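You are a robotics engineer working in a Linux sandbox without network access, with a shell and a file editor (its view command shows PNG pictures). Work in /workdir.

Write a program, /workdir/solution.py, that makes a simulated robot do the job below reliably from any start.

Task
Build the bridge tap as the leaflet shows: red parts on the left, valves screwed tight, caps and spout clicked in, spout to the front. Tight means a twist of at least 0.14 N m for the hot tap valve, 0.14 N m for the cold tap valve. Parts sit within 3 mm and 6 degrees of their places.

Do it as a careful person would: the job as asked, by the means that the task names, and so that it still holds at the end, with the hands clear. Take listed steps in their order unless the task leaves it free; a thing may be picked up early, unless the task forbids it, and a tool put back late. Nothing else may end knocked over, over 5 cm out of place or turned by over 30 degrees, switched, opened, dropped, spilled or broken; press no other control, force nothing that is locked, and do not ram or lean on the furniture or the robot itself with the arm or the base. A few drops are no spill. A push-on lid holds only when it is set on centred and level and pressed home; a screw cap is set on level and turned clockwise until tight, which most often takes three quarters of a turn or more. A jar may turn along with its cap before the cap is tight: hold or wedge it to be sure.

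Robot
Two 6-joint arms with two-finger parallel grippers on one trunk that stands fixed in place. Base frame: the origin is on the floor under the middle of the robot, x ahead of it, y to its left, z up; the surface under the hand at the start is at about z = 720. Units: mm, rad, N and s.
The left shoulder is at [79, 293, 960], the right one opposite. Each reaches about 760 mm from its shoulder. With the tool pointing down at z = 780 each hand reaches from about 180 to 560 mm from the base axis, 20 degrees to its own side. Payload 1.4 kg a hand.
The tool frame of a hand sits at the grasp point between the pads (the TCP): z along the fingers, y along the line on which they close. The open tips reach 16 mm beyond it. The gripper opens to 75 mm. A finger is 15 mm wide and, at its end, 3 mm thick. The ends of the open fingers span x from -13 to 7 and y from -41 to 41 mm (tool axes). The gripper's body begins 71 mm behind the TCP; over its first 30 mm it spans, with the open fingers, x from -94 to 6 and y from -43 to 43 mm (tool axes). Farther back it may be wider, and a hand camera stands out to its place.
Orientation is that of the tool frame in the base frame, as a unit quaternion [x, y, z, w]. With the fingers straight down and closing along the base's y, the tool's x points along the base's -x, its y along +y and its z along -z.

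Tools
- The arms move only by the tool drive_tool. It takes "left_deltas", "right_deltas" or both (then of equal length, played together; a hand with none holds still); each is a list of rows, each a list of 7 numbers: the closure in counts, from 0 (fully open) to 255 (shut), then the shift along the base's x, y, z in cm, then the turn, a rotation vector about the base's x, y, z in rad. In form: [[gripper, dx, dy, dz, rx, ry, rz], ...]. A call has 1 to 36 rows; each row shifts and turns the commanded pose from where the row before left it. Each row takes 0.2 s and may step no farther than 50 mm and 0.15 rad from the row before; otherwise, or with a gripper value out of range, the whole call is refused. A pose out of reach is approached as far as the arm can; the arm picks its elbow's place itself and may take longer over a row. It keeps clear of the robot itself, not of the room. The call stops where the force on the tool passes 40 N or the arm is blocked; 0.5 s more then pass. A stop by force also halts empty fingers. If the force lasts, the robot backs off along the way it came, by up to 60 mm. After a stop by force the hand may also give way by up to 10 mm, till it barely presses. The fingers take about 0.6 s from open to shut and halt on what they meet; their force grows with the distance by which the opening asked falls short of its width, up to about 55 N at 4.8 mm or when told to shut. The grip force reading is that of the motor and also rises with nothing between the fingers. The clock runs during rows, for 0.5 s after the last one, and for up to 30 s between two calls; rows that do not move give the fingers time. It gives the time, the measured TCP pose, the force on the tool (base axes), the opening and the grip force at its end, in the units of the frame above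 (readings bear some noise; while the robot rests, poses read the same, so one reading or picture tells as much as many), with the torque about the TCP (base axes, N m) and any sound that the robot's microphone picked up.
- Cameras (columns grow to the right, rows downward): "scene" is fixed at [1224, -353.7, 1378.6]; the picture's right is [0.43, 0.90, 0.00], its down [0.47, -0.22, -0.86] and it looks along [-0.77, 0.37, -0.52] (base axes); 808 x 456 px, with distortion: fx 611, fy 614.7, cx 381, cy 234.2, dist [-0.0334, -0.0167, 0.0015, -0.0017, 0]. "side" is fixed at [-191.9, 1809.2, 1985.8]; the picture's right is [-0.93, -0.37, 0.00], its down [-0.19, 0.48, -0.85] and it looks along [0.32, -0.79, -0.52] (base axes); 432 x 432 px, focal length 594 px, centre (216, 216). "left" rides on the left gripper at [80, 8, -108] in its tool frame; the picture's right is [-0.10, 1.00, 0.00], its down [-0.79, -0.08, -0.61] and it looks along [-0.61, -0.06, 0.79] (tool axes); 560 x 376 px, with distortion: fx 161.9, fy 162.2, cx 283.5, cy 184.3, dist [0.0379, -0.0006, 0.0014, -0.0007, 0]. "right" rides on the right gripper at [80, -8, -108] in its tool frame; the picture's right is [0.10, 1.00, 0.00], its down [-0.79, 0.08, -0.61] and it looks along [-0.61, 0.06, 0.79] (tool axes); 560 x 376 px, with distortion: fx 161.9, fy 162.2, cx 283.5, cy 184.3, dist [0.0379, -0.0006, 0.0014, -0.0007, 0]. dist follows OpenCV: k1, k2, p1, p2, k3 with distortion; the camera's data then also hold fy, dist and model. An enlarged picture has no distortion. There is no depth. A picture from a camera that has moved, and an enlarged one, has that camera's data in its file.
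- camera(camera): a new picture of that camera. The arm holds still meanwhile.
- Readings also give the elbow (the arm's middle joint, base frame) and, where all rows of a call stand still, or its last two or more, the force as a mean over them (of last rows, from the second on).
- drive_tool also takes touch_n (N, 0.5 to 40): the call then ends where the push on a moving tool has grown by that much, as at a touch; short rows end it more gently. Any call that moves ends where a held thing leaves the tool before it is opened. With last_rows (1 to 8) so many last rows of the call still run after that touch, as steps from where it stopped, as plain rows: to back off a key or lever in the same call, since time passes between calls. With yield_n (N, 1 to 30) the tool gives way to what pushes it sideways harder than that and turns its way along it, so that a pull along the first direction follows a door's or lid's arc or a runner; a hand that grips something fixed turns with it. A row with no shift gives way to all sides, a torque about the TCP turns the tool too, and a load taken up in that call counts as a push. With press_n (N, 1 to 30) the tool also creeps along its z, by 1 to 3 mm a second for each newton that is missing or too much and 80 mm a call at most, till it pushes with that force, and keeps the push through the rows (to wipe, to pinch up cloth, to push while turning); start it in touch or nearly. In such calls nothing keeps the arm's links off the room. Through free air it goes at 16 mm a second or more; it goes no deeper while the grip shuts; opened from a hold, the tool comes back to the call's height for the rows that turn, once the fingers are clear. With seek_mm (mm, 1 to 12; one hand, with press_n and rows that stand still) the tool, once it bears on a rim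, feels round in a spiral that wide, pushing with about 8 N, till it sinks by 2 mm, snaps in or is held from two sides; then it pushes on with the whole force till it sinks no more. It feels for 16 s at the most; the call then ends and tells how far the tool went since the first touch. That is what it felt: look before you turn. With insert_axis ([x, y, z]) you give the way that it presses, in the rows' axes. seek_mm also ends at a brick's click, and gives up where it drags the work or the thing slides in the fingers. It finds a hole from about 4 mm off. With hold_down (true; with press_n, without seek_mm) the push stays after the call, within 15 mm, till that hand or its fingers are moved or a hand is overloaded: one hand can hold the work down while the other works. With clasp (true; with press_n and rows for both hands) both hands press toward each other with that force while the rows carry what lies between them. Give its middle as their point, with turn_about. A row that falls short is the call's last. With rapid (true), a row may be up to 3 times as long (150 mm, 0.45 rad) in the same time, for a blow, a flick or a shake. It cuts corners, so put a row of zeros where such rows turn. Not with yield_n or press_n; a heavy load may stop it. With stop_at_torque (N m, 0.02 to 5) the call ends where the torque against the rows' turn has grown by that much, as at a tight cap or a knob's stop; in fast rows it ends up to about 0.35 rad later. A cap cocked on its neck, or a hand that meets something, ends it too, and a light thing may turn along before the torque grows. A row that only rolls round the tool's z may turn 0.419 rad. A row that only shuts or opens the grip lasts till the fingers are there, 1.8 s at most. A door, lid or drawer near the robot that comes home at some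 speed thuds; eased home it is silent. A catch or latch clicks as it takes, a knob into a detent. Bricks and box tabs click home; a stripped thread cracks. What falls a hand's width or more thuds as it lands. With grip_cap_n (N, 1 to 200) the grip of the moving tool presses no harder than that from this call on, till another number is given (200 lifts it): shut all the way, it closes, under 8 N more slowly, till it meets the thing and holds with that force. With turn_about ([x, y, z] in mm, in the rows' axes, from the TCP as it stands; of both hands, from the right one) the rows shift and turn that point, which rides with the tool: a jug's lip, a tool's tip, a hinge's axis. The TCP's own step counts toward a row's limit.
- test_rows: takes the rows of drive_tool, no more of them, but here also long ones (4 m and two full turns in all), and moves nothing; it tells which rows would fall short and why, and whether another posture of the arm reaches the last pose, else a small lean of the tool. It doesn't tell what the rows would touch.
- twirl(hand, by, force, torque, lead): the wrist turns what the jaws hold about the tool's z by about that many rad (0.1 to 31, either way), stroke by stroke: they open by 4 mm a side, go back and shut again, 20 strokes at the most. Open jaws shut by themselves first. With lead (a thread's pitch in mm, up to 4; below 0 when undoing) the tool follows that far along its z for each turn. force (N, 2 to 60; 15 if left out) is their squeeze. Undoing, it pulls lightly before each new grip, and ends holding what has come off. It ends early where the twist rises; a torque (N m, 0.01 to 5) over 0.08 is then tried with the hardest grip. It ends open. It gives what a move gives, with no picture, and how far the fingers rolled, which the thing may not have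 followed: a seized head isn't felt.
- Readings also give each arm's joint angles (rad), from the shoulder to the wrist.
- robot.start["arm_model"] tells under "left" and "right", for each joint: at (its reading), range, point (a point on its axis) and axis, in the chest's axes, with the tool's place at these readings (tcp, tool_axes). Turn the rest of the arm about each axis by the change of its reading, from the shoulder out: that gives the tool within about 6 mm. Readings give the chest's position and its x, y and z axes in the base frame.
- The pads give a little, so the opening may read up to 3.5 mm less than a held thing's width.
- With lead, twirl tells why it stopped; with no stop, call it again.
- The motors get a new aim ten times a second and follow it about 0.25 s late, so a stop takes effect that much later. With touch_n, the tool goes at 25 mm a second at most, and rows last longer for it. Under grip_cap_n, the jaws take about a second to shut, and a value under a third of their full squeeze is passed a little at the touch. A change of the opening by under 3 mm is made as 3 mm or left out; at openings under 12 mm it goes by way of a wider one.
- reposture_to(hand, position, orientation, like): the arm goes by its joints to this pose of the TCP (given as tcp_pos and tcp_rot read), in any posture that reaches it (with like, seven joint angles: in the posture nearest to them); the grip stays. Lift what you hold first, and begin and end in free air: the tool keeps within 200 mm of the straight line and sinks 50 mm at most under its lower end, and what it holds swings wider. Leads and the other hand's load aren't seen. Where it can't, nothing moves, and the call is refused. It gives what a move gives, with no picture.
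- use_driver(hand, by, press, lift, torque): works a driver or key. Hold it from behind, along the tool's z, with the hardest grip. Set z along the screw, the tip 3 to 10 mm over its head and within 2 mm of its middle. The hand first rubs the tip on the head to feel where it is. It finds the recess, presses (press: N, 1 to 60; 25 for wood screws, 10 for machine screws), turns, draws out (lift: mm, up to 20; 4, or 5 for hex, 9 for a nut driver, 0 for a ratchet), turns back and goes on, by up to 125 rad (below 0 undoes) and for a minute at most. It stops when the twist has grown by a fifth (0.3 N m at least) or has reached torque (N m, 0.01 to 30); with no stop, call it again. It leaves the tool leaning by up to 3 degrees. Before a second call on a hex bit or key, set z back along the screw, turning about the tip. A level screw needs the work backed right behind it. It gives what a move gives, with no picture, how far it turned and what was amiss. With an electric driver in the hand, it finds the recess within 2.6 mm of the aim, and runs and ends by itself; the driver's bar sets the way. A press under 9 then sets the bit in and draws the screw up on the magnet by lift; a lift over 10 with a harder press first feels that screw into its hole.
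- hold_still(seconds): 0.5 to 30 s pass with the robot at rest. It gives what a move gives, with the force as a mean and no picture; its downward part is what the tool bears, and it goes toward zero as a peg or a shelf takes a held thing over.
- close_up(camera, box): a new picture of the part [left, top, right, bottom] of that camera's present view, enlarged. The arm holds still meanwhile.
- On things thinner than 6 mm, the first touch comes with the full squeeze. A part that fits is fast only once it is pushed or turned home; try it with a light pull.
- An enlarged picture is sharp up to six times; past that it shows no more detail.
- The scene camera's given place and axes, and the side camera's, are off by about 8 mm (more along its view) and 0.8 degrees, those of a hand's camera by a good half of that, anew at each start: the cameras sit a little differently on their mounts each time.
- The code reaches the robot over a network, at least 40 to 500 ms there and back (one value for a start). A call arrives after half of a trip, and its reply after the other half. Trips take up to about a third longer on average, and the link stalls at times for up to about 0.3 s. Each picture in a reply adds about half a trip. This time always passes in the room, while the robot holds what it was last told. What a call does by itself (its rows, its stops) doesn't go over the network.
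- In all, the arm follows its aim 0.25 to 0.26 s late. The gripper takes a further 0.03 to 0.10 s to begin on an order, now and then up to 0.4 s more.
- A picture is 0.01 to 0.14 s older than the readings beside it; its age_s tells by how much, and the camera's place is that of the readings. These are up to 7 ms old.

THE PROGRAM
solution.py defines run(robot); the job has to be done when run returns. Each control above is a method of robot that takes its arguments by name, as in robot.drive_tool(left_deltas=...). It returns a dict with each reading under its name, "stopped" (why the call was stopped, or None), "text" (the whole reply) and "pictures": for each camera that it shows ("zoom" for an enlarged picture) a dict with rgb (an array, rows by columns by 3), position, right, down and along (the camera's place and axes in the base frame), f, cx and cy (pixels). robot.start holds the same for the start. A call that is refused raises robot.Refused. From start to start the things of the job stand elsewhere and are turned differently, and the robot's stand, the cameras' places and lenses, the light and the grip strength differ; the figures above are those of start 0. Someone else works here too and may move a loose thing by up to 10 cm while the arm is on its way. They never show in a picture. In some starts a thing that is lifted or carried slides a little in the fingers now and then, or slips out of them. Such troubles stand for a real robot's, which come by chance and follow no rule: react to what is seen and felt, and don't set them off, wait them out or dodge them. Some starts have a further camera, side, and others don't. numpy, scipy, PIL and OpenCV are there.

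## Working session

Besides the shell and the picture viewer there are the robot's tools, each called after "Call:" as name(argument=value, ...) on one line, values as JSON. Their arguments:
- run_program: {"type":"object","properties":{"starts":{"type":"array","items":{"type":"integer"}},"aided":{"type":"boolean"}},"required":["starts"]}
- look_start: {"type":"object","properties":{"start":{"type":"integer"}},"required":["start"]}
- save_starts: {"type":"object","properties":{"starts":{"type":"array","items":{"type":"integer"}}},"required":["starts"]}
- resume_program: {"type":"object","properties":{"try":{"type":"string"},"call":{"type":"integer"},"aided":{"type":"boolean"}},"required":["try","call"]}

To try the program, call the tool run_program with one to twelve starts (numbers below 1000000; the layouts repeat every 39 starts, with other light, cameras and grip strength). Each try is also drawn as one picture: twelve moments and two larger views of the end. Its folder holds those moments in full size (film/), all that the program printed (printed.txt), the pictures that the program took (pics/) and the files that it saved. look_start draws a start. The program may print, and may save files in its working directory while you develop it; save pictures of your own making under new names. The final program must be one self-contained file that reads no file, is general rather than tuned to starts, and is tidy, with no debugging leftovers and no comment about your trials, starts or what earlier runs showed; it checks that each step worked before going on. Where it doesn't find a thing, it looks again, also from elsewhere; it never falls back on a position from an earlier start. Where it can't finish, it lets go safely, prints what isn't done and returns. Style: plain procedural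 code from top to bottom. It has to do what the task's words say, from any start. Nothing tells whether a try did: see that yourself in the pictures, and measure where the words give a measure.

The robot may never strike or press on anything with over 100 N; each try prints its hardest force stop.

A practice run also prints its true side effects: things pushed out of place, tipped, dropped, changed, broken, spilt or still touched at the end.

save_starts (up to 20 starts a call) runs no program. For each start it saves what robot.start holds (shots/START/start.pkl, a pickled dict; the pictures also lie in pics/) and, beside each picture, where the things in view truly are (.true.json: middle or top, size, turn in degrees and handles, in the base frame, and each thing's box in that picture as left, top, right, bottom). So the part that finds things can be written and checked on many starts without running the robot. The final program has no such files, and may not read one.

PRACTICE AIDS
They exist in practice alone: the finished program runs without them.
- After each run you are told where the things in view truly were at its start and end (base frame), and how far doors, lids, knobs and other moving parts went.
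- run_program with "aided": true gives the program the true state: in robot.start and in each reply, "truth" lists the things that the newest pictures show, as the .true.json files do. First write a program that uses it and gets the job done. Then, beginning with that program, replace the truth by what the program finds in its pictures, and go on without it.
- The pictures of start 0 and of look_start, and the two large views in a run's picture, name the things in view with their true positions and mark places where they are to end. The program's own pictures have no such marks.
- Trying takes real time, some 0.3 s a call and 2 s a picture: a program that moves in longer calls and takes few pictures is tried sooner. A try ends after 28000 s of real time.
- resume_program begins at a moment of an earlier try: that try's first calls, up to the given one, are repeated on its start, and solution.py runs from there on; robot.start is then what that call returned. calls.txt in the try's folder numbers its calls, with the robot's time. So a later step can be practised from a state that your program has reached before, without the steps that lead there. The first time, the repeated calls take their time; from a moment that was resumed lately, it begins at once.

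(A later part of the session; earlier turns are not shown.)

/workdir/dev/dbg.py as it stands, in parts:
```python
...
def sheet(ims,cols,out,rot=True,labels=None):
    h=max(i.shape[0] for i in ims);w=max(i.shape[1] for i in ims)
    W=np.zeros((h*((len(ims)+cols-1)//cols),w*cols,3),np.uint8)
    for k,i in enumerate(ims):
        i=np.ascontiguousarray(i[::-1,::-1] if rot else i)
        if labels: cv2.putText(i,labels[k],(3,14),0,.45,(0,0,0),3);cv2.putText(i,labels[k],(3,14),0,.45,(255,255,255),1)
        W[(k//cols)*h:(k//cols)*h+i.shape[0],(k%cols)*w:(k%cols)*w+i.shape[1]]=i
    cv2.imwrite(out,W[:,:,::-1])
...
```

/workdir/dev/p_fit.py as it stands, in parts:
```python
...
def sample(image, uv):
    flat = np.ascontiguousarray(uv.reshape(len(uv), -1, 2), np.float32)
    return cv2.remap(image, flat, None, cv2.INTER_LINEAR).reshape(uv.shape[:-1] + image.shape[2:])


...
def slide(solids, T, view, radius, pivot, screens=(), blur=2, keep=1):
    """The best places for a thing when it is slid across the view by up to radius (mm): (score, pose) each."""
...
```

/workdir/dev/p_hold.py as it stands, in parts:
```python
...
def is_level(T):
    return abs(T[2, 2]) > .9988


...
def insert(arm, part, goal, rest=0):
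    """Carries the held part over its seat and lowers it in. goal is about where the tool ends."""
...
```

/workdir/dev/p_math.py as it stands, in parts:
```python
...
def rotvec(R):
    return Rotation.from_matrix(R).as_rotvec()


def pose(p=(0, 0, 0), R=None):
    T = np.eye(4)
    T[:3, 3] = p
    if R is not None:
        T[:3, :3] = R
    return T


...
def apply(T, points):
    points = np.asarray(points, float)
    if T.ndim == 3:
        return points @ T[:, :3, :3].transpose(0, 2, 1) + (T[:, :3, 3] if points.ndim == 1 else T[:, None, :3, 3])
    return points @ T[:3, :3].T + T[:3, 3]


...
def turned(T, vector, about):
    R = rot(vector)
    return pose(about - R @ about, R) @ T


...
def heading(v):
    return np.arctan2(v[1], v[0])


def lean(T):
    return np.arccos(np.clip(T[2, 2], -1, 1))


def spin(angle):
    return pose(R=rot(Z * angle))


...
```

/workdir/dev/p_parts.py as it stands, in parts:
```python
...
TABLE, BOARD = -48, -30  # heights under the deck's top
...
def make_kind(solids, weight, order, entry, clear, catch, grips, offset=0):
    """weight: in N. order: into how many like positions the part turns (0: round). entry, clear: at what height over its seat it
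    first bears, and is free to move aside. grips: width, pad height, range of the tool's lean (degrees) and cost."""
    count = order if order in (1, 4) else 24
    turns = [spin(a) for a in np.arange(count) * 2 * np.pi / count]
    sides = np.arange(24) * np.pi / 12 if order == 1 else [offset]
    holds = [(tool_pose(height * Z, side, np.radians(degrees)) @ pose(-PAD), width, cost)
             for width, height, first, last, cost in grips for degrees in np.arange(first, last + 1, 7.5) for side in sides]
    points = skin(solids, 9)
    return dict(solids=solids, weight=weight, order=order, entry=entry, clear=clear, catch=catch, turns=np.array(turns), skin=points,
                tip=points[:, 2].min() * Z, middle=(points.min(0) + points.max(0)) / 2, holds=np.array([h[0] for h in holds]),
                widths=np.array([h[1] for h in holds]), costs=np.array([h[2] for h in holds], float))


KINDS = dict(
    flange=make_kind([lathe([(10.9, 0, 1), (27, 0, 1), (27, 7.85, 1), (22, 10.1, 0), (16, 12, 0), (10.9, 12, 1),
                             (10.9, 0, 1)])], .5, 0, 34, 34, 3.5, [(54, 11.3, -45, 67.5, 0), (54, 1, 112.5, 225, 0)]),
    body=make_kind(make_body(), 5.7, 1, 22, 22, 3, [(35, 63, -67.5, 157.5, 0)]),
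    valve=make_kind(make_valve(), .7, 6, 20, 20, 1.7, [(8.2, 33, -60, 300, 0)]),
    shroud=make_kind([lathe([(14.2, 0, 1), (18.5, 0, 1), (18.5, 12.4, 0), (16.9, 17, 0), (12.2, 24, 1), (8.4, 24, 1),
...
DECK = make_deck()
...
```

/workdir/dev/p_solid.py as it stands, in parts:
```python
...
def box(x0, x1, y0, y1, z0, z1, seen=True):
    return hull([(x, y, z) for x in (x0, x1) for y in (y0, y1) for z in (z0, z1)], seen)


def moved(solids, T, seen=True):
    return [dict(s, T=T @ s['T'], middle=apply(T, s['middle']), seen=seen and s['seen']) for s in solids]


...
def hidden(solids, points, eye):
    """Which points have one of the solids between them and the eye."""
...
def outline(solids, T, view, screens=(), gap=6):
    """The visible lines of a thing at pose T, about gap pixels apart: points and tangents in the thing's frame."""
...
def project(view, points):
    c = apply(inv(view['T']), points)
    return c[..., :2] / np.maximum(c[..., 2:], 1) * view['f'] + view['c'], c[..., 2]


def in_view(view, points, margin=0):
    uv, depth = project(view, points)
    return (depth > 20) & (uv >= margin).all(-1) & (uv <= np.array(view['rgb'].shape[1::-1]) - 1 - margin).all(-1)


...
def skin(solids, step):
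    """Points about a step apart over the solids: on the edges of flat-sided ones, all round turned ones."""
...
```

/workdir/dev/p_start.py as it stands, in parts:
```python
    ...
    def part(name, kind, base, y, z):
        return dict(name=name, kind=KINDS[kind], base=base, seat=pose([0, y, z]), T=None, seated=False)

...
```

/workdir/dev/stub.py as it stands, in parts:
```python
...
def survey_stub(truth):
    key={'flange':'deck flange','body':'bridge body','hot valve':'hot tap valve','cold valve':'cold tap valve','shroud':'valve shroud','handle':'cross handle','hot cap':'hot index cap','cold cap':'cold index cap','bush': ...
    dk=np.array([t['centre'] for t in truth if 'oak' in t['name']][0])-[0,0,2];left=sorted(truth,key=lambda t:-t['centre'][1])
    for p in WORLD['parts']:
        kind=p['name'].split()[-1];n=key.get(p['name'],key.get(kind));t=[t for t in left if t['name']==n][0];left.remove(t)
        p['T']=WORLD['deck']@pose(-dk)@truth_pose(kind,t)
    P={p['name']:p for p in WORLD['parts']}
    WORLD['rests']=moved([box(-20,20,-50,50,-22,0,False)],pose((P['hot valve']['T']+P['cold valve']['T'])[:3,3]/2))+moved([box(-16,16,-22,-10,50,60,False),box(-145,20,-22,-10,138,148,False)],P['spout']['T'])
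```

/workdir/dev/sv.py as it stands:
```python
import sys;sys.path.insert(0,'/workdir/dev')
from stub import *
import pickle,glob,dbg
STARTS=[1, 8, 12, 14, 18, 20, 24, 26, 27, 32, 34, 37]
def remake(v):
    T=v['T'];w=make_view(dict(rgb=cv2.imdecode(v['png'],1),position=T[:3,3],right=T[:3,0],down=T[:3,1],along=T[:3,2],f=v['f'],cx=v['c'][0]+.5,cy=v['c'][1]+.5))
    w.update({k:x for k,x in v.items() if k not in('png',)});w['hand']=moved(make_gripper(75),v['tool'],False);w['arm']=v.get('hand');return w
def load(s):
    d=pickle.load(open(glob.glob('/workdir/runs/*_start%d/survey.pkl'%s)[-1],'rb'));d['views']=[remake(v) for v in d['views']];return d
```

View /tmp/o.jpg

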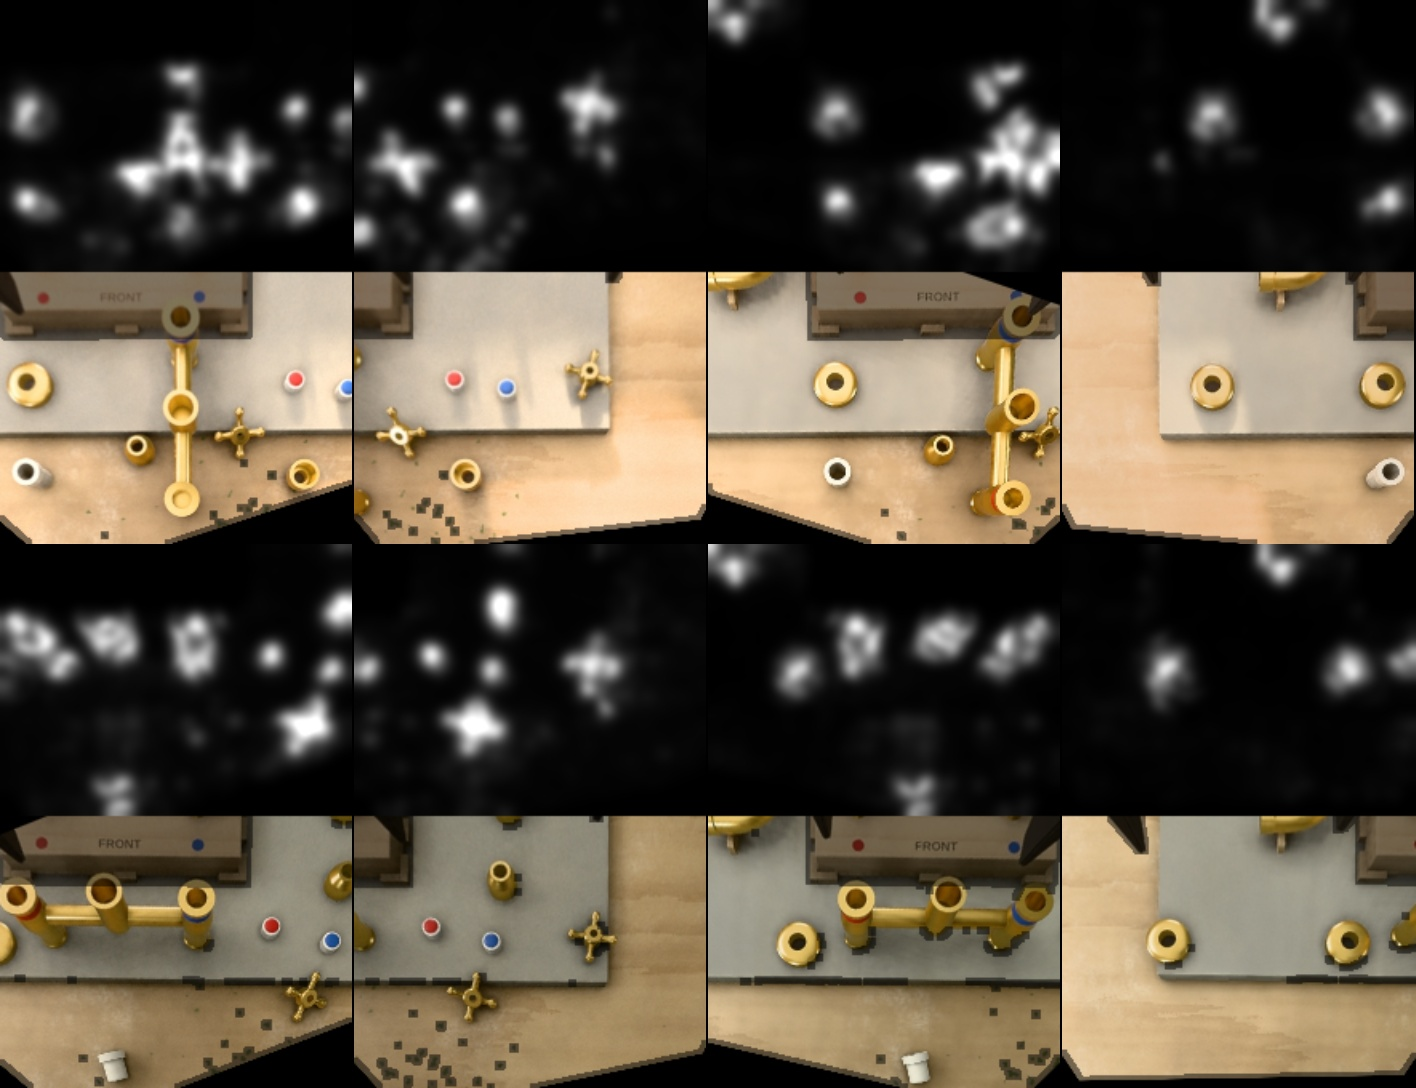

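```bash
cd /workdir/dev; cat > p_find.py <<'E'
from p_work import *

# ---------------------------------------------------------------- finding the loose parts

BOARD_MIDDLE, BOARD_HALF = np.array([-20, 0]), np.array([165, 400])
BLOCK = BOARD + 22  # the top of the block in which the valves stand
CELL = 2.0  # mm, of the plans drawn from pictures

# The ways in which a part can lie: its lean in degrees, and how many headings are worth trying.
LIES = dict(flange=[(0, 1), (180, 1)], shroud=[(0, 1), (180, 1), (90, 10)], handle=[(0, 6)], valve=[(0, 3), (90, 16)],
            cap=[(0, 1), (180, 1), (90, 8)], bush=[(0, 1), (180, 1), (83, 12)])


def tints(view):
    """Maps of how yellow, red, blue and green a picture is."""
    if 'tints' not in view:
        r, g, b = cv2.split(np.log(cv2.GaussianBlur(view['rgb'], (0, 0), 1) + 12))
        view['tints'] = cv2.merge([(g - b) - .6 * (r - g), (r - g) - .6 * (g - b), b - r, g - r])
    return view['tints']


def colours(view, kind, T, screens):
    """The points of a part that show, with how yellow each is, and whether it is red (1) or blue (-1)."""
    world, eye = apply(T, kind['paint']), view['T'][:3, 3]
    nearer = world + (eye - world) / np.linalg.norm(eye - world, axis=1)[:, None] * 1.5
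    shown = in_view(view, world, 2) & ~hidden(moved(kind['solids'], T) + screens, nearer, eye)
    tint = sample(tints(view), project(view, world[None])[0])[0, shown]
    return kind['paint'][shown], tint[:, 0], 1. * (tint[:, 1] > .55) - (tint[:, 2] > .4)


def over_board(point):
    """How far inside the board's edge a point is (below 0: outside), and the way out over the nearest edge."""
    D = WORLD['deck']
    p = apply(inv(D), point)[:2] - BOARD_MIDDLE
    k = (BOARD_HALF - np.abs(p)).argmin()
    return BOARD_HALF[k] - abs(p[k]), np.sign(p[k]) * D[:3, k]


def at_height(view, point, height):
    """Where the line of sight to a point meets a height over the deck's top."""
    eye = view['T'][:3, 3]
    return eye + (point - eye) * (WORLD['deck'][2, 3] + height - eye[2]) / (point[2] - eye[2])


def rested(view, kind, R, point, floor):
    """The pose of a part that rests on a floor, turned by R, with its middle on the line of sight to a point."""
    height = floor - ((kind['skin'] - kind['middle']) @ R[2]).min()
    return pose(at_height(view, point, height) - R @ kind['middle'], R)


def plan_grid(middle, half, cell):
    x, y = np.meshgrid(*(np.arange(m - h, m + h, cell) for m, h in zip(middle, half)), indexing='ij')
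    return np.stack([x, y, np.full(x.shape, WORLD['deck'][2, 3] + BOARD + 3)], -1)


def find_spots(view, known, middle, half):
    """Points of a zone where the picture has edges in all directions that no known thing explains, strongest first."""
    points = plan_grid(middle, half, CELL)
    uv = project(view, points)[0]
    yellow, red, _, green = cv2.split(sample(tints(view), uv))
    tone = sample(np.log(cv2.GaussianBlur(view['rgb'], (0, 0), 1) + 25).mean(2), uv)
    free = in_view(view, points, 3) & ~hidden(known, points.reshape(-1, 3), view['T'][:3, 3]).reshape(tone.shape)
    free &= ~((green > -.07) & (yellow > .2) & (tone < cv2.blur(tone, (15, 15)) - .1))
    free = cv2.erode(free.astype(np.uint8), np.ones((5, 5)))
    plan = cv2.merge([tone, 1.5 * yellow, np.maximum(red, 0)])
    dx, dy = cv2.Sobel(plan, -1, 1, 0, scale=.125), cv2.Sobel(plan, -1, 0, 1, scale=.125)
    weight = free / ((dx * dx + dy * dy).sum(2) + .08 ** 2)
    xx, yy, xy = (cv2.GaussianBlur((a * b).sum(2) * weight, (0, 0), 7 / CELL) for a, b in ((dx, dx), (dy, dy), (dx, dy)))
    busy = cv2.GaussianBlur((xx + yy) / 2 - np.hypot((xx - yy) / 2, xy), (0, 0), 6 / CELL)
    peaks = (busy >= cv2.dilate(busy, np.ones((15, 15)))) & (busy > .06)
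    return list(points[peaks][np.argsort(-busy[peaks])])


def guesses(view, name, spot):
    """The ways in which a part of this kind could rest at a spot: turn, and the height of its floor."""
    inside, out = over_board(spot)
    for degrees, count in LIES[name]:
        period = 2 * np.pi / (KINDS[name]['order'] or 1 if degrees == 0 else 1)
        for yaw in np.arange(count) * period / count:
            R = rot(Z * yaw) @ rot(X * np.radians(degrees))
            if name == 'valve' and degrees == 0:
                yield R, BLOCK - 20
                continue
            if inside > -25:
                yield R, BOARD
            if inside < 15:
                yield R, TABLE
            if -45 < inside < 20 and degrees % 180 == 0:
                yield rot(np.cross(Z, out) * .4) @ R, TABLE
                yield rot(np.cross(Z, out) * .63) @ R, TABLE


def judge(view, name, T, screens):
    """Fits a part that is about at pose T. Gives the weight of evidence, the share of outline found and the pose."""
    kind = KINDS[name]
    tilt = .01 if is_level(T) else .1
    T, share, _ = fit(kind['solids'], T, [view], [6, 6, 2, tilt, tilt, .15], kind['middle'], screens, 7)
    size = np.linalg.norm(apply(T, kind['middle']) - view['T'][:3, 3]) / view['f'] * 6
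    evidence = size * len(outline(kind['solids'], T, view, screens)[0]) * (share - .33)
    _, yellow, paint = colours(view, kind, T, screens)
    brass = np.mean(yellow[paint == 0] > .3) if (paint == 0).any() else 0
    fits = brass < .3 if name in ('bush', 'cap') else brass > .45
    if name in ('cap', 'valve') and (T[2, 2] > .5 or name == 'valve'):
        fits &= abs(paint.sum()) > .04 * len(paint)
    return evidence - 25 * (T[2, 2] < .5) if fits else -99, share, T, paint.sum(), brass


def identify(view, spot, known):
    """What lies at a spot: evidence, kind's name, pose and colour (above 0: red); None if it is no part."""
    found = []
    for name in LIES:
        kind, starts = KINDS[name], []
        for R, floor in guesses(view, name, spot):
            screens = known + block_under(rested(view, kind, R, spot, floor)) * (floor == BLOCK - 20)
            for score, T in slide(kind['solids'], rested(view, kind, R, spot, floor), view, 20, kind['middle'], screens):
                starts.append((score, rested(view, kind, R, apply(T, kind['middle']), floor), floor))
        for _, T, floor in sorted(starts, key=lambda s: -s[0])[:4]:
            found.append((name, *judge(view, name, T, known + block_under(T) * (floor == BLOCK - 20))))
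    return sorted(found, key=lambda f: -f[1])


def block_under(T):
    return moved([box(-21, 21, -34, 34, -22, -.5, False)], pose(T[:3, 3], WORLD['deck'][:3, :3]))
E
python3 - <<'E'
import re
s=open('/workdir/dev/p_parts.py').read()
s=s.replace("skin=points,\n","skin=points,\n                paint=skin(solids, 4),",1).replace("paint=skin(solids, 4),                tip","paint=skin(solids, 4), tip")
open('/workdir/dev/p_parts.py','w').write(s)
E
cat > /tmp/a.py <<'E'
import sys;sys.path.insert(0,'/workdir/dev')
from sv import *
from p_find import *
import time,os
os.chdir('/workdir');sys.path.insert(0,'.');import lay
rng=np.random.default_rng(0)
for s in map(int,sys.argv[1:]):
    d=load(s);WORLD['deck']=D=d['deck']
    dk=[t['centre'] for v in d['views'] for t in v['truth'] if 'oak' in t['name']][0];M=D@pose(-np.array(dk)+[0,0,2])
    for v in [v for v in d['views'] if v['what']=='zoom']:
        th=v['thing']
        if 'body' in th['name'] or 'neck' in th['name']: continue
        t=time.time();c=apply(M,th['centre'])
        spot=at_height(v,c,BOARD+3)+np.r_[rng.normal(0,4,2),0]
        if hidden(v['hand'],c[None],v['T'][:3,3])[0]: continue
        r=identify(v,spot,v['hand']+moved(DECK,D))
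        n,e,sh,T,p,b=r[0]
        o=[x for x in r if x[0]!=n or abs(lean(x[3])-lean(T))>.25][0]
        ok=n in th['name'].replace('valve shroud','shroud') and abs(np.degrees(lean(T))-th['tilt'])<10
        print(s,'ok ' if ok else 'BAD','%-15s T%3d | %-7s e%4.0f sh%.2f T%3.0f p%3d b%.2f d%s | %s e%.0f sh%.2f T%.0f | %.1fs'%(th['name'],th['tilt'],n,e,sh,np.degrees(lean(T)),p,b,(apply(T,KINDS[n]['middle'])-c).round(),o[0],o[1],o[2],np.degrees(lean(o[3])),time.time()-t))
E
(python3 /tmp/a.py 8 14 > /tmp/r1.txt &  python3 /tmp/a.py 20 24 >/tmp/r2.txt; wait); cat /tmp/r1.txt /tmp/r2.txt
```

```text
8 ok  valve shroud    T  0 | shroud  e 145 sh0.79 T  0 p  0 b0.84 d[ 1.  0. -1.] | shroud e-34 sh0.22 T30 | 1.5s
8 ok  cross handle    T 41 | handle  e  71 sh0.51 T 40 p  0 b0.85 d[1. 0. 1.] | handle e-22 sh0.27 T0 | 1.5s
8 ok  valve shroud    T180 | shroud  e 121 sh0.69 T179 p  0 b0.80 d[ 1. -0.  1.] | shroud e-11 sh0.29 T1 | 1.0s
8 ok  hot tap valve   T  0 | valve   e  52 sh0.49 T  0 p 31 b0.83 d[ 2.  0. -3.] | handle e-58 sh0.15 T37 | 0.8s
8 ok  hot index cap   T  0 | cap     e  68 sh0.80 T  0 p 15 b0.00 d[ 2. -0. -1.] | cap e31 sh0.78 T180 | 0.7s
8 ok  cross handle    T 41 | handle  e 118 sh0.61 T 41 p  0 b0.65 d[ 1. -1.  2.] | flange e-67 sh0.14 T34 | 1.3s
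8 ok  valve shroud    T180 | shroud  e 121 sh0.69 T180 p  0 b0.68 d[ 1. -1. -0.] | shroud e-48 sh0.17 T0 | 0.8s
8 ok  cross handle    T  0 | handle  e 130 sh0.65 T  0 p  0 b0.72 d[ 1. -0.  1.] | cap e-32 sh0.29 T81 | 0.6s
8 ok  hot tap valve   T  0 | valve   e  31 sh0.43 T  0 p 28 b0.74 d[ 0. -1. -2.] | bush e-15 sh0.36 T142 | 0.7s
8 ok  hot index cap   T  0 | cap     e  62 sh0.76 T  0 p 13 b0.00 d[ 2. -0. -1.] | cap e25 sh0.73 T180 | 0.6s
8 ok  cold tap valve  T  0 | valve   e  35 sh0.44 T  0 p-25 b0.59 d[ 1. -1. -2.] | shroud e17 sh0.51 T91 | 0.7s
8 ok  cold index cap  T  0 | cap     e  44 sh0.64 T  0 p-15 b0.00 d[ 3. -0. -2.] | cap e0 sh0.53 T180 | 0.6s
8 ok  deck flange     T  0 | flange  e 197 sh0.87 T  1 p  0 b0.60 d[ 2. -1. -1.] | flange e94 sh0.66 T179 | 0.6s
8 ok  valve shroud    T  0 | shroud  e 166 sh0.85 T  0 p  0 b0.89 d[ 1. -1. -0.] | shroud e-9 sh0.30 T22 | 0.9s
8 ok  spout bush      T  0 | bush    e 130 sh0.80 T  0 p  0 b0.18 d[ 1. -1.  2.] | cap e19 sh0.69 T180 | 0.8s
8 ok  deck flange     T  0 | flange  e 189 sh0.85 T  0 p  0 b0.54 d[ 2. -0. -2.] | flange e84 sh0.64 T179 | 0.7s
14 ok  cross handle    T 32 | handle  e 105 sh0.60 T 31 p  0 b0.97 d[-0.  2.  3.] | handle e-60 sh0.18 T0 | 1.9s
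14 ok  spout bush      T 83 | bush    e  65 sh0.58 T 79 p  0 b0.02 d[2. 1. 6.] | cap e-37 sh0.24 T91 | 0.9s
14 ok  hot tap valve   T  0 | valve   e  72 sh0.55 T  0 p 31 b0.96 d[ 0.  1. -1.] | shroud e-24 sh0.20 T38 | 0.8s
14 ok  hot index cap   T  0 | cap     e  78 sh0.87 T  0 p 15 b0.00 d[ 2.  1. -1.] | cap e37 sh0.83 T180 | 0.7s
14 ok  valve shroud    T  0 | shroud  e 121 sh0.75 T  0 p  0 b0.93 d[ 4. -0. -5.] | shroud e-20 sh0.35 T88 | 0.5s
14 ok  cross handle    T 32 | handle  e 129 sh0.66 T 31 p  0 b0.94 d[-0. -2.  2.] | handle e-15 sh0.30 T0 | 1.4s
14 ok  valve shroud    T  0 | shroud  e 138 sh0.80 T  0 p  0 b0.93 d[ 3. -0. -4.] | shroud e-28 sh0.32 T88 | 0.5s
14 ok  cross handle    T  0 | handle  e 132 sh0.66 T  0 p  0 b0.97 d[-0. -0.  2.] | shroud e-79 sh0.11 T89 | 0.7s
14 ok  hot tap valve   T  0 | valve   e  56 sh0.49 T  0 p 30 b0.90 d[-1. -1. -1.] | valve e-64 sh0.21 T84 | 0.7s
14 ok  hot index cap   T  0 | cap     e  55 sh0.73 T  0 p 15 b0.00 d[ 1.  0. -2.] | cap e21 sh0.73 T180 | 0.6s
14 ok  cold tap valve  T  0 | valve   e  55 sh0.50 T  0 p-30 b0.83 d[-1. -1. -1.] | shroud e13 sh0.50 T91 | 0.7s
14 ok  cold index cap  T  0 | cap     e  76 sh0.86 T  0 p-15 b0.00 d[ 1. -0. -1.] | cap e36 sh0.82 T180 | 0.7s
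14 ok  deck flange     T  0 | flange  e 186 sh0.85 T  1 p  0 b0.91 d[ 0.  1. -1.] | flange e82 sh0.63 T179 | 0.7s
14 BAD spout bush      T 83 | cap     e -25 sh0.33 T 86 p  0 b0.00 d[11.  3. -6.] | cap e-30 sh0.30 T104 | 1.0s
14 ok  deck flange     T  0 | flange  e 193 sh0.87 T  1 p  0 b0.95 d[ 2. -0. -1.] | flange e84 sh0.64 T179 | 0.7s
14 ok  deck flange     T  0 | flange  e 176 sh0.82 T  0 p  0 b0.89 d[ 2.  1. -1.] | flange e73 sh0.60 T180 | 0.8s
20 ok  valve shroud    T180 | shroud  e 110 sh0.67 T180 p  0 b0.89 d[0. 1. 1.] | shroud e-7 sh0.31 T0 | 0.7s
20 ok  cross handle    T  0 | handle  e 113 sh0.62 T  0 p  0 b0.91 d[-1.  1.  2.] | shroud e-71 sh0.14 T98 | 0.6s
20 ok  valve shroud    T 37 | shroud  e 148 sh0.82 T 37 p  0 b0.95 d[ 1.  1. -2.] | shroud e-34 sh0.22 T0 | 1.5s
20 ok  hot tap valve   T  0 | valve   e  57 sh0.50 T  0 p 30 b0.92 d[ 2.  1. -3.] | shroud e-46 sh0.24 T92 | 0.8s
20 ok  hot index cap   T  0 | cap     e  78 sh0.87 T  0 p 15 b0.00 d[ 2.  0. -1.] | cap e40 sh0.85 T180 | 0.7s
20 ok  cross handle    T  0 | handle  e  91 sh0.55 T  0 p  0 b0.72 d[ 0. -0.  0.] | cap e-46 sh0.19 T86 | 0.6s
20 ok  cross handle    T  0 | handle  e 135 sh0.66 T  0 p  0 b0.87 d[0. 0. 1.] | cap e-47 sh0.18 T91 | 0.6s
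20 ok  hot tap valve   T  0 | valve   e  33 sh0.43 T  0 p 25 b0.78 d[ 1.  0. -2.] | valve e-47 sh0.26 T83 | 0.7s
20 ok  hot index cap   T  0 | cap     e  61 sh0.75 T  0 p 13 b0.00 d[ 2.  1. -1.] | cap e27 sh0.75 T180 | 0.6s
20 ok  cold tap valve  T  0 | valve   e  39 sh0.45 T  0 p-26 b0.72 d[-0.  0. -1.] | shroud e12 sh0.49 T91 | 0.7s
20 ok  cold index cap  T  0 | cap     e  68 sh0.80 T  0 p-14 b0.00 d[ 2.  1. -2.] | cap e28 sh0.75 T180 | 0.6s
20 ok  deck flange     T  0 | flange  e 150 sh0.80 T  1 p  0 b0.76 d[ 1. -1. -0.] | flange e49 sh0.56 T179 | 1.5s
20 ok  valve shroud    T180 | shroud  e  94 sh0.62 T180 p  0 b0.99 d[-0. -1.  1.] | shroud e-3 sh0.32 T0 | 0.8s
20 ok  valve shroud    T 37 | shroud  e  60 sh0.52 T 37 p  0 b0.96 d[ 0. -2. -3.] | shroud e-40 sh0.29 T150 | 1.4s
20 ok  spout bush      T  0 | bush    e 105 sh0.70 T  0 p  0 b0.18 d[-0. -1.  2.] | bush e41 sh0.47 T41 | 1.7s
20 ok  deck flange     T  0 | flange  e 175 sh0.82 T  1 p  0 b0.93 d[ 1. -1.  1.] | flange e73 sh0.60 T179 | 1.5s
20 ok  deck flange     T 30 | flange  e 144 sh0.73 T 30 p  0 b0.76 d[ 0. -0.  2.] | flange e71 sh0.61 T155 | 1.7s
20 ok  spout bush      T  0 | bush    e  88 sh0.64 T  0 p  0 b0.11 d[ 0. -0.  3.] | cap e-4 sh0.50 T180 | 1.6s
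24 ok  cross handle    T 28 | handle  e 166 sh0.74 T 28 p  0 b0.96 d[0. 0. 5.] | handle e-12 sh0.30 T0 | 1.1s
24 ok  valve shroud    T  0 | shroud  e 128 sh0.79 T  1 p  0 b0.87 d[ 4. -1. -4.] | shroud e-32 sh0.30 T93 | 0.6s
24 ok  spout bush      T180 | bush    e 115 sh0.66 T179 p  0 b0.09 d[0. 0. 3.] | cap e23 sh0.72 T180 | 0.7s
24 ok  hot tap valve   T  0 | valve   e  92 sh0.61 T  0 p 31 b0.90 d[ 1.  1. -1.] | shroud e-45 sh0.25 T90 | 0.7s
24 ok  hot index cap   T  0 | cap     e  78 sh0.87 T  0 p 15 b0.00 d[ 2. -1. -1.] | cap e39 sh0.84 T180 | 0.7s
24 ok  valve shroud    T  0 | shroud  e 128 sh0.80 T  0 p  0 b0.81 d[ 5. -0. -3.] | shroud e0 sh0.43 T88 | 0.4s
24 ok  cross handle    T 28 | handle  e 128 sh0.65 T 28 p  0 b0.95 d[ 2. -2.  3.] | cap e-37 sh0.23 T89 | 1.3s
24 ok  valve shroud    T  0 | shroud  e 132 sh0.80 T  0 p  0 b0.77 d[ 5.  1. -4.] | shroud e-27 sh0.32 T90 | 0.5s
24 ok  cross handle    T  0 | handle  e 119 sh0.63 T  0 p  0 b0.92 d[ 1. -0.  1.] | cap e-42 sh0.22 T93 | 0.6s
24 ok  hot tap valve   T  0 | valve   e  71 sh0.54 T  0 p 30 b0.86 d[ 3. -1. -1.] | bush e3 sh0.43 T141 | 0.7s
24 ok  hot index cap   T  0 | cap     e  61 sh0.77 T  0 p 15 b0.00 d[ 4.  0. -2.] | cap e25 sh0.77 T180 | 0.6s
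24 ok  cold tap valve  T  0 | valve   e  66 sh0.53 T  0 p-31 b0.78 d[ 3. -1. -1.] | shroud e12 sh0.49 T91 | 0.7s
24 ok  cold index cap  T  0 | cap     e  78 sh0.87 T  0 p-15 b0.00 d[ 3. -0. -1.] | cap e36 sh0.83 T180 | 0.6s
24 ok  deck flange     T  0 | flange  e 172 sh0.81 T  1 p  0 b0.61 d[ 2. -1. -2.] | flange e73 sh0.60 T179 | 0.7s
24 ok  spout bush      T180 | bush    e 101 sh0.62 T180 p  0 b0.06 d[ 0. -1.  2.] | cap e27 sh0.77 T180 | 0.8s
24 ok  deck flange     T  0 | flange  e 178 sh0.83 T  0 p  0 b0.69 d[ 2. -1. -2.] | flange e79 sh0.62 T180 | 0.6s
24 ok  deck flange     T 27 | flange  e 151 sh0.77 T 26 p  0 b0.80 d[ 2. -0. -0.] | flange e97 sh0.69 T157 | 1.4s
```

```bash
cd /workdir/dev; python3 - <<'E'
s=open('p_find.py').read()
i=s.index('def judge(')
s=s[:i]+'''def block_under(T):
    return moved([box(-21, 21, -34, 34, -22, -.5, False)], pose(T[:3, 3], WORLD['deck'][:3, :3]))


def judge(view, name, T, screens):
    """Fits a part that is about at pose T. Gives the weight of evidence, its kind, pose and colour (above 0: red)."""
    kind, large = KINDS[name], name not in LIES
    tilt = .1 if large or not is_level(T) else .01
    doubt = [6, 6, 6 if large else 2, tilt, tilt, .15]
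    T, share, _ = fit(kind['solids'], T, [view], doubt, kind['middle'], screens, 14 if large else 7)
    spacing = np.linalg.norm(apply(T, kind['middle']) - view['T'][:3, 3]) / view['f'] * 6
    evidence = spacing * len(outline(kind['solids'], T, view, screens)[0]) * (share - .33)
    points, yellow, paint = colours(view, kind, T, screens)
    brass = (yellow[paint == 0] > .3).sum() / ((paint == 0).sum() + 1)
    evidence -= 150 * max(0, brass - .25 if name in ('bush', 'cap') else .45 - brass)
    if name == 'body':
        return evidence / 4, name, T @ spin(np.pi * (paint @ points[:, 1] < 0)), abs(paint @ np.sign(points[:, 1]))
    if name == 'valve' or name == 'cap' and T[2, 2] > .5:
        evidence -= 100 * (abs(paint.sum()) < .04 * len(paint) + 1)
    return evidence / 4 if large else evidence - 25 * (T[2, 2] < .5), name, T, paint.sum()


def identify(view, spot, known):
    """The small part that best explains what the picture shows at a spot."""
    found = [(-99,)]
    for name in LIES:
        kind, starts = KINDS[name], []
        for R, floor in guesses(view, name, spot):
            T = rested(view, kind, R, spot, floor)
            screens = known + block_under(T) * (floor == BLOCK - 20)
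            for score, T in slide(kind['solids'], T, view, 20, kind['middle'], screens):
                starts.append((score, rested(view, kind, R, apply(T, kind['middle']), floor), floor))
        for _, T, floor in sorted(starts, key=lambda s: -s[0])[:4]:
            found.append(judge(view, name, T, known + block_under(T) * (floor == BLOCK - 20)))
    return max(found, key=lambda f: f[0])


def guess_large(view, name, known, middle, half):
    """The poses at which the body or the spout would best cover the brass in a zone of the picture."""
    kind = KINDS[name]
    brass = cv2.GaussianBlur(np.clip((tints(view)[..., 0] - .27) / .3, 0, 1), (0, 0), 2)
    points = kind['skin'][::len(kind['skin']) // 70] - kind['middle']
    anchor = points[np.linalg.norm(points, axis=1).argmin()]
    grid = plan_grid(middle, half, 7).reshape(-1, 3)
    grid = grid[(sample(brass, project(view, grid[None])[0])[0] > .25) & ~hidden(known, grid, view['T'][:3, 3])]
    found = []
    for lie, floor in LARGE_LIES[name] if len(grid) else ():
        for yaw in np.arange(0, 2 * np.pi, .13):
            R = rot(Z * yaw) @ rot(lie)
            height = floor + (anchor - kind['skin'] + kind['middle']).dot(R[2]).max()
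            middles = at_height(view, grid, height) - R @ anchor
            score = sample(brass, project(view, middles[:, None] + points @ R.T)[0]).mean(1)
            found.append((score.max(), pose(middles[score.argmax()] - R @ kind['middle'], R)))
    return [T for score, T in sorted(found, key=lambda f: -f[0])[:6] if score > .3]


def find_large(view, name, known, middle, half):
    kind, found = KINDS[name], [(-99,)]
    for T in guess_large(view, name, known, middle, half):
        found += [judge(view, name, S, known) for _, S in slide(kind['solids'], T, view, 9, kind['middle'], known)]
    return max(found, key=lambda f: f[0])


def fit_deck(view):
    """The deck's best place in a first, wide picture, and the share of its outline found."""
    starts = []
    for x, y, twist in itertools.product((530, 610, 690), (-160, -80, 0, 80, 160), (-.07, -.025, .025, .07)):
        T = turned(pose([x, y, 720 - TABLE]), view['T'][:3, 2] * twist, view['T'][:3, 3])
        starts += [(score, S) for score, S in slide(DECK, T, view, 45, np.zeros(3), view['hand'], 3)
                   if len(outline(DECK, S, view, view['hand'])[0]) > 100]
    fits = [fit(DECK, T, [view], [30, 30, 30, .06, .06, .06], None, view['hand'], 14)[:2]
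            for _, T in sorted(starts, key=lambda s: -s[0])[:12]]
    return max(fits + [(None, 0)], key=lambda f: f[1])
'''
s=s.replace('''bush=[(0, 1), (180, 1), (83, 12)])
''','''bush=[(0, 1), (180, 1), (83, 12)])
LARGE_LIES = dict(body=[(0 * X, BOARD - 7), (np.pi / 2 * Y, TABLE + 5)],
                  spout=[(side * np.pi / 2 * X, BOARD + 3) for side in (1, -1)])
''')
s=s.replace("return eye + (point - eye) * (WORLD['deck'][2, 3] + height - eye[2]) / (point[2] - eye[2])","return eye + (point - eye) * (WORLD['deck'][2, 3] + height - eye[2]) / (point[..., 2:] - eye[2])")
open('p_find.py','w').write(s)
E
cat > /tmp/a.py <<'E'
import sys;sys.path.insert(0,'/workdir/dev')
from sv import *
from p_find import *
import time,os
os.chdir('/workdir');sys.path.insert(0,'.');import lay
for s in map(int,sys.argv[1:]):
    d=load(s);WORLD['deck']=D=d['deck']
    dk=[t['centre'] for v in d['views'] for t in v['truth'] if 'oak' in t['name']][0];M=D@pose(-np.array(dk)+[0,0,2])
    t=time.time();T,sh=fit_deck(d['views'][0]);print(s,'deck %.2f'%sh,T[:3,3]-D[:3,3],np.degrees(rotvec(T[:3,:3])),'%.1fs'%(time.time()-t))
    for name,tn in(('body','bridge body'),('spout','swan neck spout')):
      th=[t for v in d['views'] for t in v['truth'] if t['name']==tn][-1];c=apply(M,th['centre']);o=[]
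      t=time.time()
      for v in [v for v in d['views'] if v['what']=='over']:
        r=find_large(v,name,v['hand']+moved(DECK,D),[480,D[1,3]+v['at']],[300,220])
        if r[0]>0:
            T=r[2];o.append('e%.0f d%s yaw%.0f T%.0f p%.0f'%(r[0],(apply(T,KINDS[name]['middle'])-c).round(),np.degrees(heading(T[:3,1])),np.degrees(lean(T)),r[3]))
      print(' ',name,th['yaw'],th['tilt'],' | '.join(o),'%.0fs'%(time.time()-t))
E
(python3 /tmp/a.py 1 8 12 14 18 20 > /tmp/r1.txt &  python3 /tmp/a.py 24 26 27 32 34 37 >/tmp/r2.txt; wait); cat /tmp/r1.txt /tmp/r2.txt
```

```text
1 deck 0.66 [-3.24 21.61  6.03] [ 1.91 -0.99  2.81] 0.5s
  body 179.0 6 e97 d[1. 1. 2.] yaw178 T5 p0 | e96 d[ 1. -1.  2.] yaw-2 T5 p0 | e36 d[ 1. -1.  1.] yaw-2 T5 p4 1s
  spout 111.0 90 e85 d[ 6.  1. -6.] yaw141 T90 p0 1s
8 deck 0.65 [ 26.42 -11.57  14.73] [-1.01 -2.68  1.46] 0.5s
  body -1.0 6 e74 d[1. 0. 2.] yaw0 T5 p0 | e112 d[ 1. -1.  2.] yaw-180 T5 p5 2s
  spout 111.0 90 e1 d[-156. -422.  -10.] yaw-46 T93 p-7 | e81 d[ 5.  1. -5.] yaw40 T90 p0 2s
12 deck 0.54 [ -7.83 -11.77   1.71] [ 0.32 -1.05 -2.98] 0.5s
  body -90.0 0 e101 d[2. 0. 0.] yaw90 T1 p0 | e94 d[ 2.  0. -1.] yaw90 T0 p8 | e79 d[ 1. -2. -2.] yaw91 T1 p2 | e72 d[ 1. -1. -2.] yaw90 T1 p11 2s
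  spout 110.0 90 e68 d[ 6. -2. -6.] yaw-175 T90 p0 3s
14 deck 0.71 [-1.05 -8.65 -7.42] [-3.2   1.11  1.06] 0.5s
  body -90.0 0 e123 d[1. 1. 1.] yaw89 T0 p3 | e109 d[1. 1. 0.] yaw89 T0 p16 | e138 d[-0.  0. -1.] yaw89 T1 p9 | e126 d[-1.  0. -0.] yaw89 T0 p13 2s
  spout 110.0 90 e64 d[ 5.  2. -5.] yaw-94 T90 p0 | e73 d[ 5.  2. -4.] yaw180 T90 p0 3s
18 deck 0.64 [-17.63 -11.14 -13.61] [ 0.75  1.67 -1.12] 0.5s
  body -113.0 6 e64 d[2. 1. 2.] yaw68 T6 p0 | e61 d[2. 1. 2.] yaw69 T6 p6 | e113 d[ 3. -1.  3.] yaw68 T6 p15 | e121 d[ 3. -2.  3.] yaw68 T6 p26 2s
  spout 110.0 90  2s
20 deck 0.61 [ -1.55 -63.14  15.41] [-2.1  -2.14 -4.5 ] 0.5s
  body -90.0 0 e101 d[1. 1. 1.] yaw93 T0 p3 | e94 d[1. 1. 0.] yaw93 T0 p11 | e111 d[ 1. -2. -2.] yaw93 T0 p8 | e102 d[ 1. -1. -0.] yaw93 T0 p14 2s
  spout 110.0 90 e69 d[ 4.  1. -3.] yaw-89 T90 p0 | e68 d[ 5.  1. -3.] yaw-143 T90 p0 3s
24 deck 0.67 [  9.47 -21.54  17.36] [-3.69 -1.48  2.96] 0.5s
  body -90.0 0 e129 d[1. 0. 2.] yaw91 T1 p4 | e117 d[1. 0. 1.] yaw91 T0 p11 | e114 d[ 1. -2. -1.] yaw91 T0 p7 | e98 d[ 1. -2. -0.] yaw91 T0 p14 2s
  spout 110.0 90 e74 d[ 4. -0. -4.] yaw43 T90 p0 | e73 d[ 6. -0. -5.] yaw166 T90 p0 2s
26 deck 0.70 [ 16.91 -21.24  38.65] [-1.69 -3.6   0.01] 0.5s
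  body -72.0 90 e70 d[0. 0. 0.] yaw108 T90 p19 | e32 d[-0.  0.  2.] yaw-73 T91 p0 2s
  spout 111.0 90 e77 d[ 5. -1. -5.] yaw-73 T90 p0 3s
27 deck 0.64 [ 22.53 -37.91  41.23] [-3.69 -5.4   2.06] 0.5s
  body 77.0 90 e75 d[2. 1. 3.] yaw-101 T90 p18 | e84 d[-1. -0.  0.] yaw-101 T90 p30 2s
  spout 111.0 90 e50 d[17. -1. -5.] yaw55 T89 p0 | e85 d[ 5.  1. -5.] yaw-90 T91 p0 | e83 d[ 5.  2. -5.] yaw-160 T90 p0 2s
32 deck 0.67 [ 7.28 -2.43  4.89] [ 0.82 -0.69 -1.92] 0.5s
  body -69.0 90 e95 d[0. 1. 4.] yaw111 T89 p22 | e80 d[2. 1. 1.] yaw111 T90 p23 | e57 d[3. 2. 0.] yaw111 T90 p20 1s
  spout 111.0 90 e79 d[ 8.  2. -4.] yaw-159 T90 p0 1s
34 deck 0.70 [9.05 8.5  3.68] [-0.59 -0.2   0.72] 0.5s
  body 42.0 6 e101 d[1. 0. 4.] yaw41 T5 p0 | e118 d[1. 0. 2.] yaw41 T5 p0 1s
  spout 111.0 90 e71 d[ 5.  1. -6.] yaw-73 T90 p0 | e88 d[ 6.  1. -6.] yaw178 T90 p0 1s
37 deck 0.55 [ 19.16 -34.24  26.64] [-5.62 -1.59 -1.62] 0.5s
  body 139.0 6 e91 d[-3.  0.  0.] yaw138 T5 p0 | e57 d[-3.  0.  2.] yaw-42 T5 p0 | e80 d[-1. -2.  3.] yaw138 T6 p0 | e43 d[-1. -3.  3.] yaw138 T6 p0 | e75 d[-1.  2.  3.] yaw-42 T5 p0 2s
  spout 110.0 90 e1 d[-305. -254.    4.] yaw115 T87 p0 | e66 d[ 6.  2. -5.] yaw144 T90 p0 2s
```

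```bash
cd /workdir/dev; cat > /tmp/a.py <<'E'
import sys;sys.path.insert(0,'/workdir/dev')
from sv import *
from p_find import *
ims=[]
for s in (1,34,37):
    d=load(s);WORLD['deck']=D=d['deck'];k=0
    for v in [v for v in d['views'] if v['what']=='over']:
        r=find_large(v,'body',v['hand']+moved(DECK,D),[480,D[1,3]+v['at']],[300,220])
        if r[0]>70 and k<2:
            k+=1
            im=v['rgb'].astype(np.uint8).copy()
            ring=np.array([(16*np.cos(a),y+16*np.sin(a),59.5) for y in(-90,90) for a in np.arange(0,6.28,.3)])
            W=apply(r[2],ring);sh=~hidden(moved(KINDS['body']['solids'],r[2]),W+1.5*(v['T'][:3,3]-W)/np.linalg.norm(v['T'][:3,3]-W,axis=1)[:,None],v['T'][:3,3])
            for u in project(v,W[sh])[0]: im[int(np.clip(u[1],0,375)),int(np.clip(u[0],0,559))]=(0,255,0)
            ims.append(im)
dbg.sheet(ims,3,'/tmp/o.png')
E
python3 /tmp/a.py
```

```text
(no output)
```

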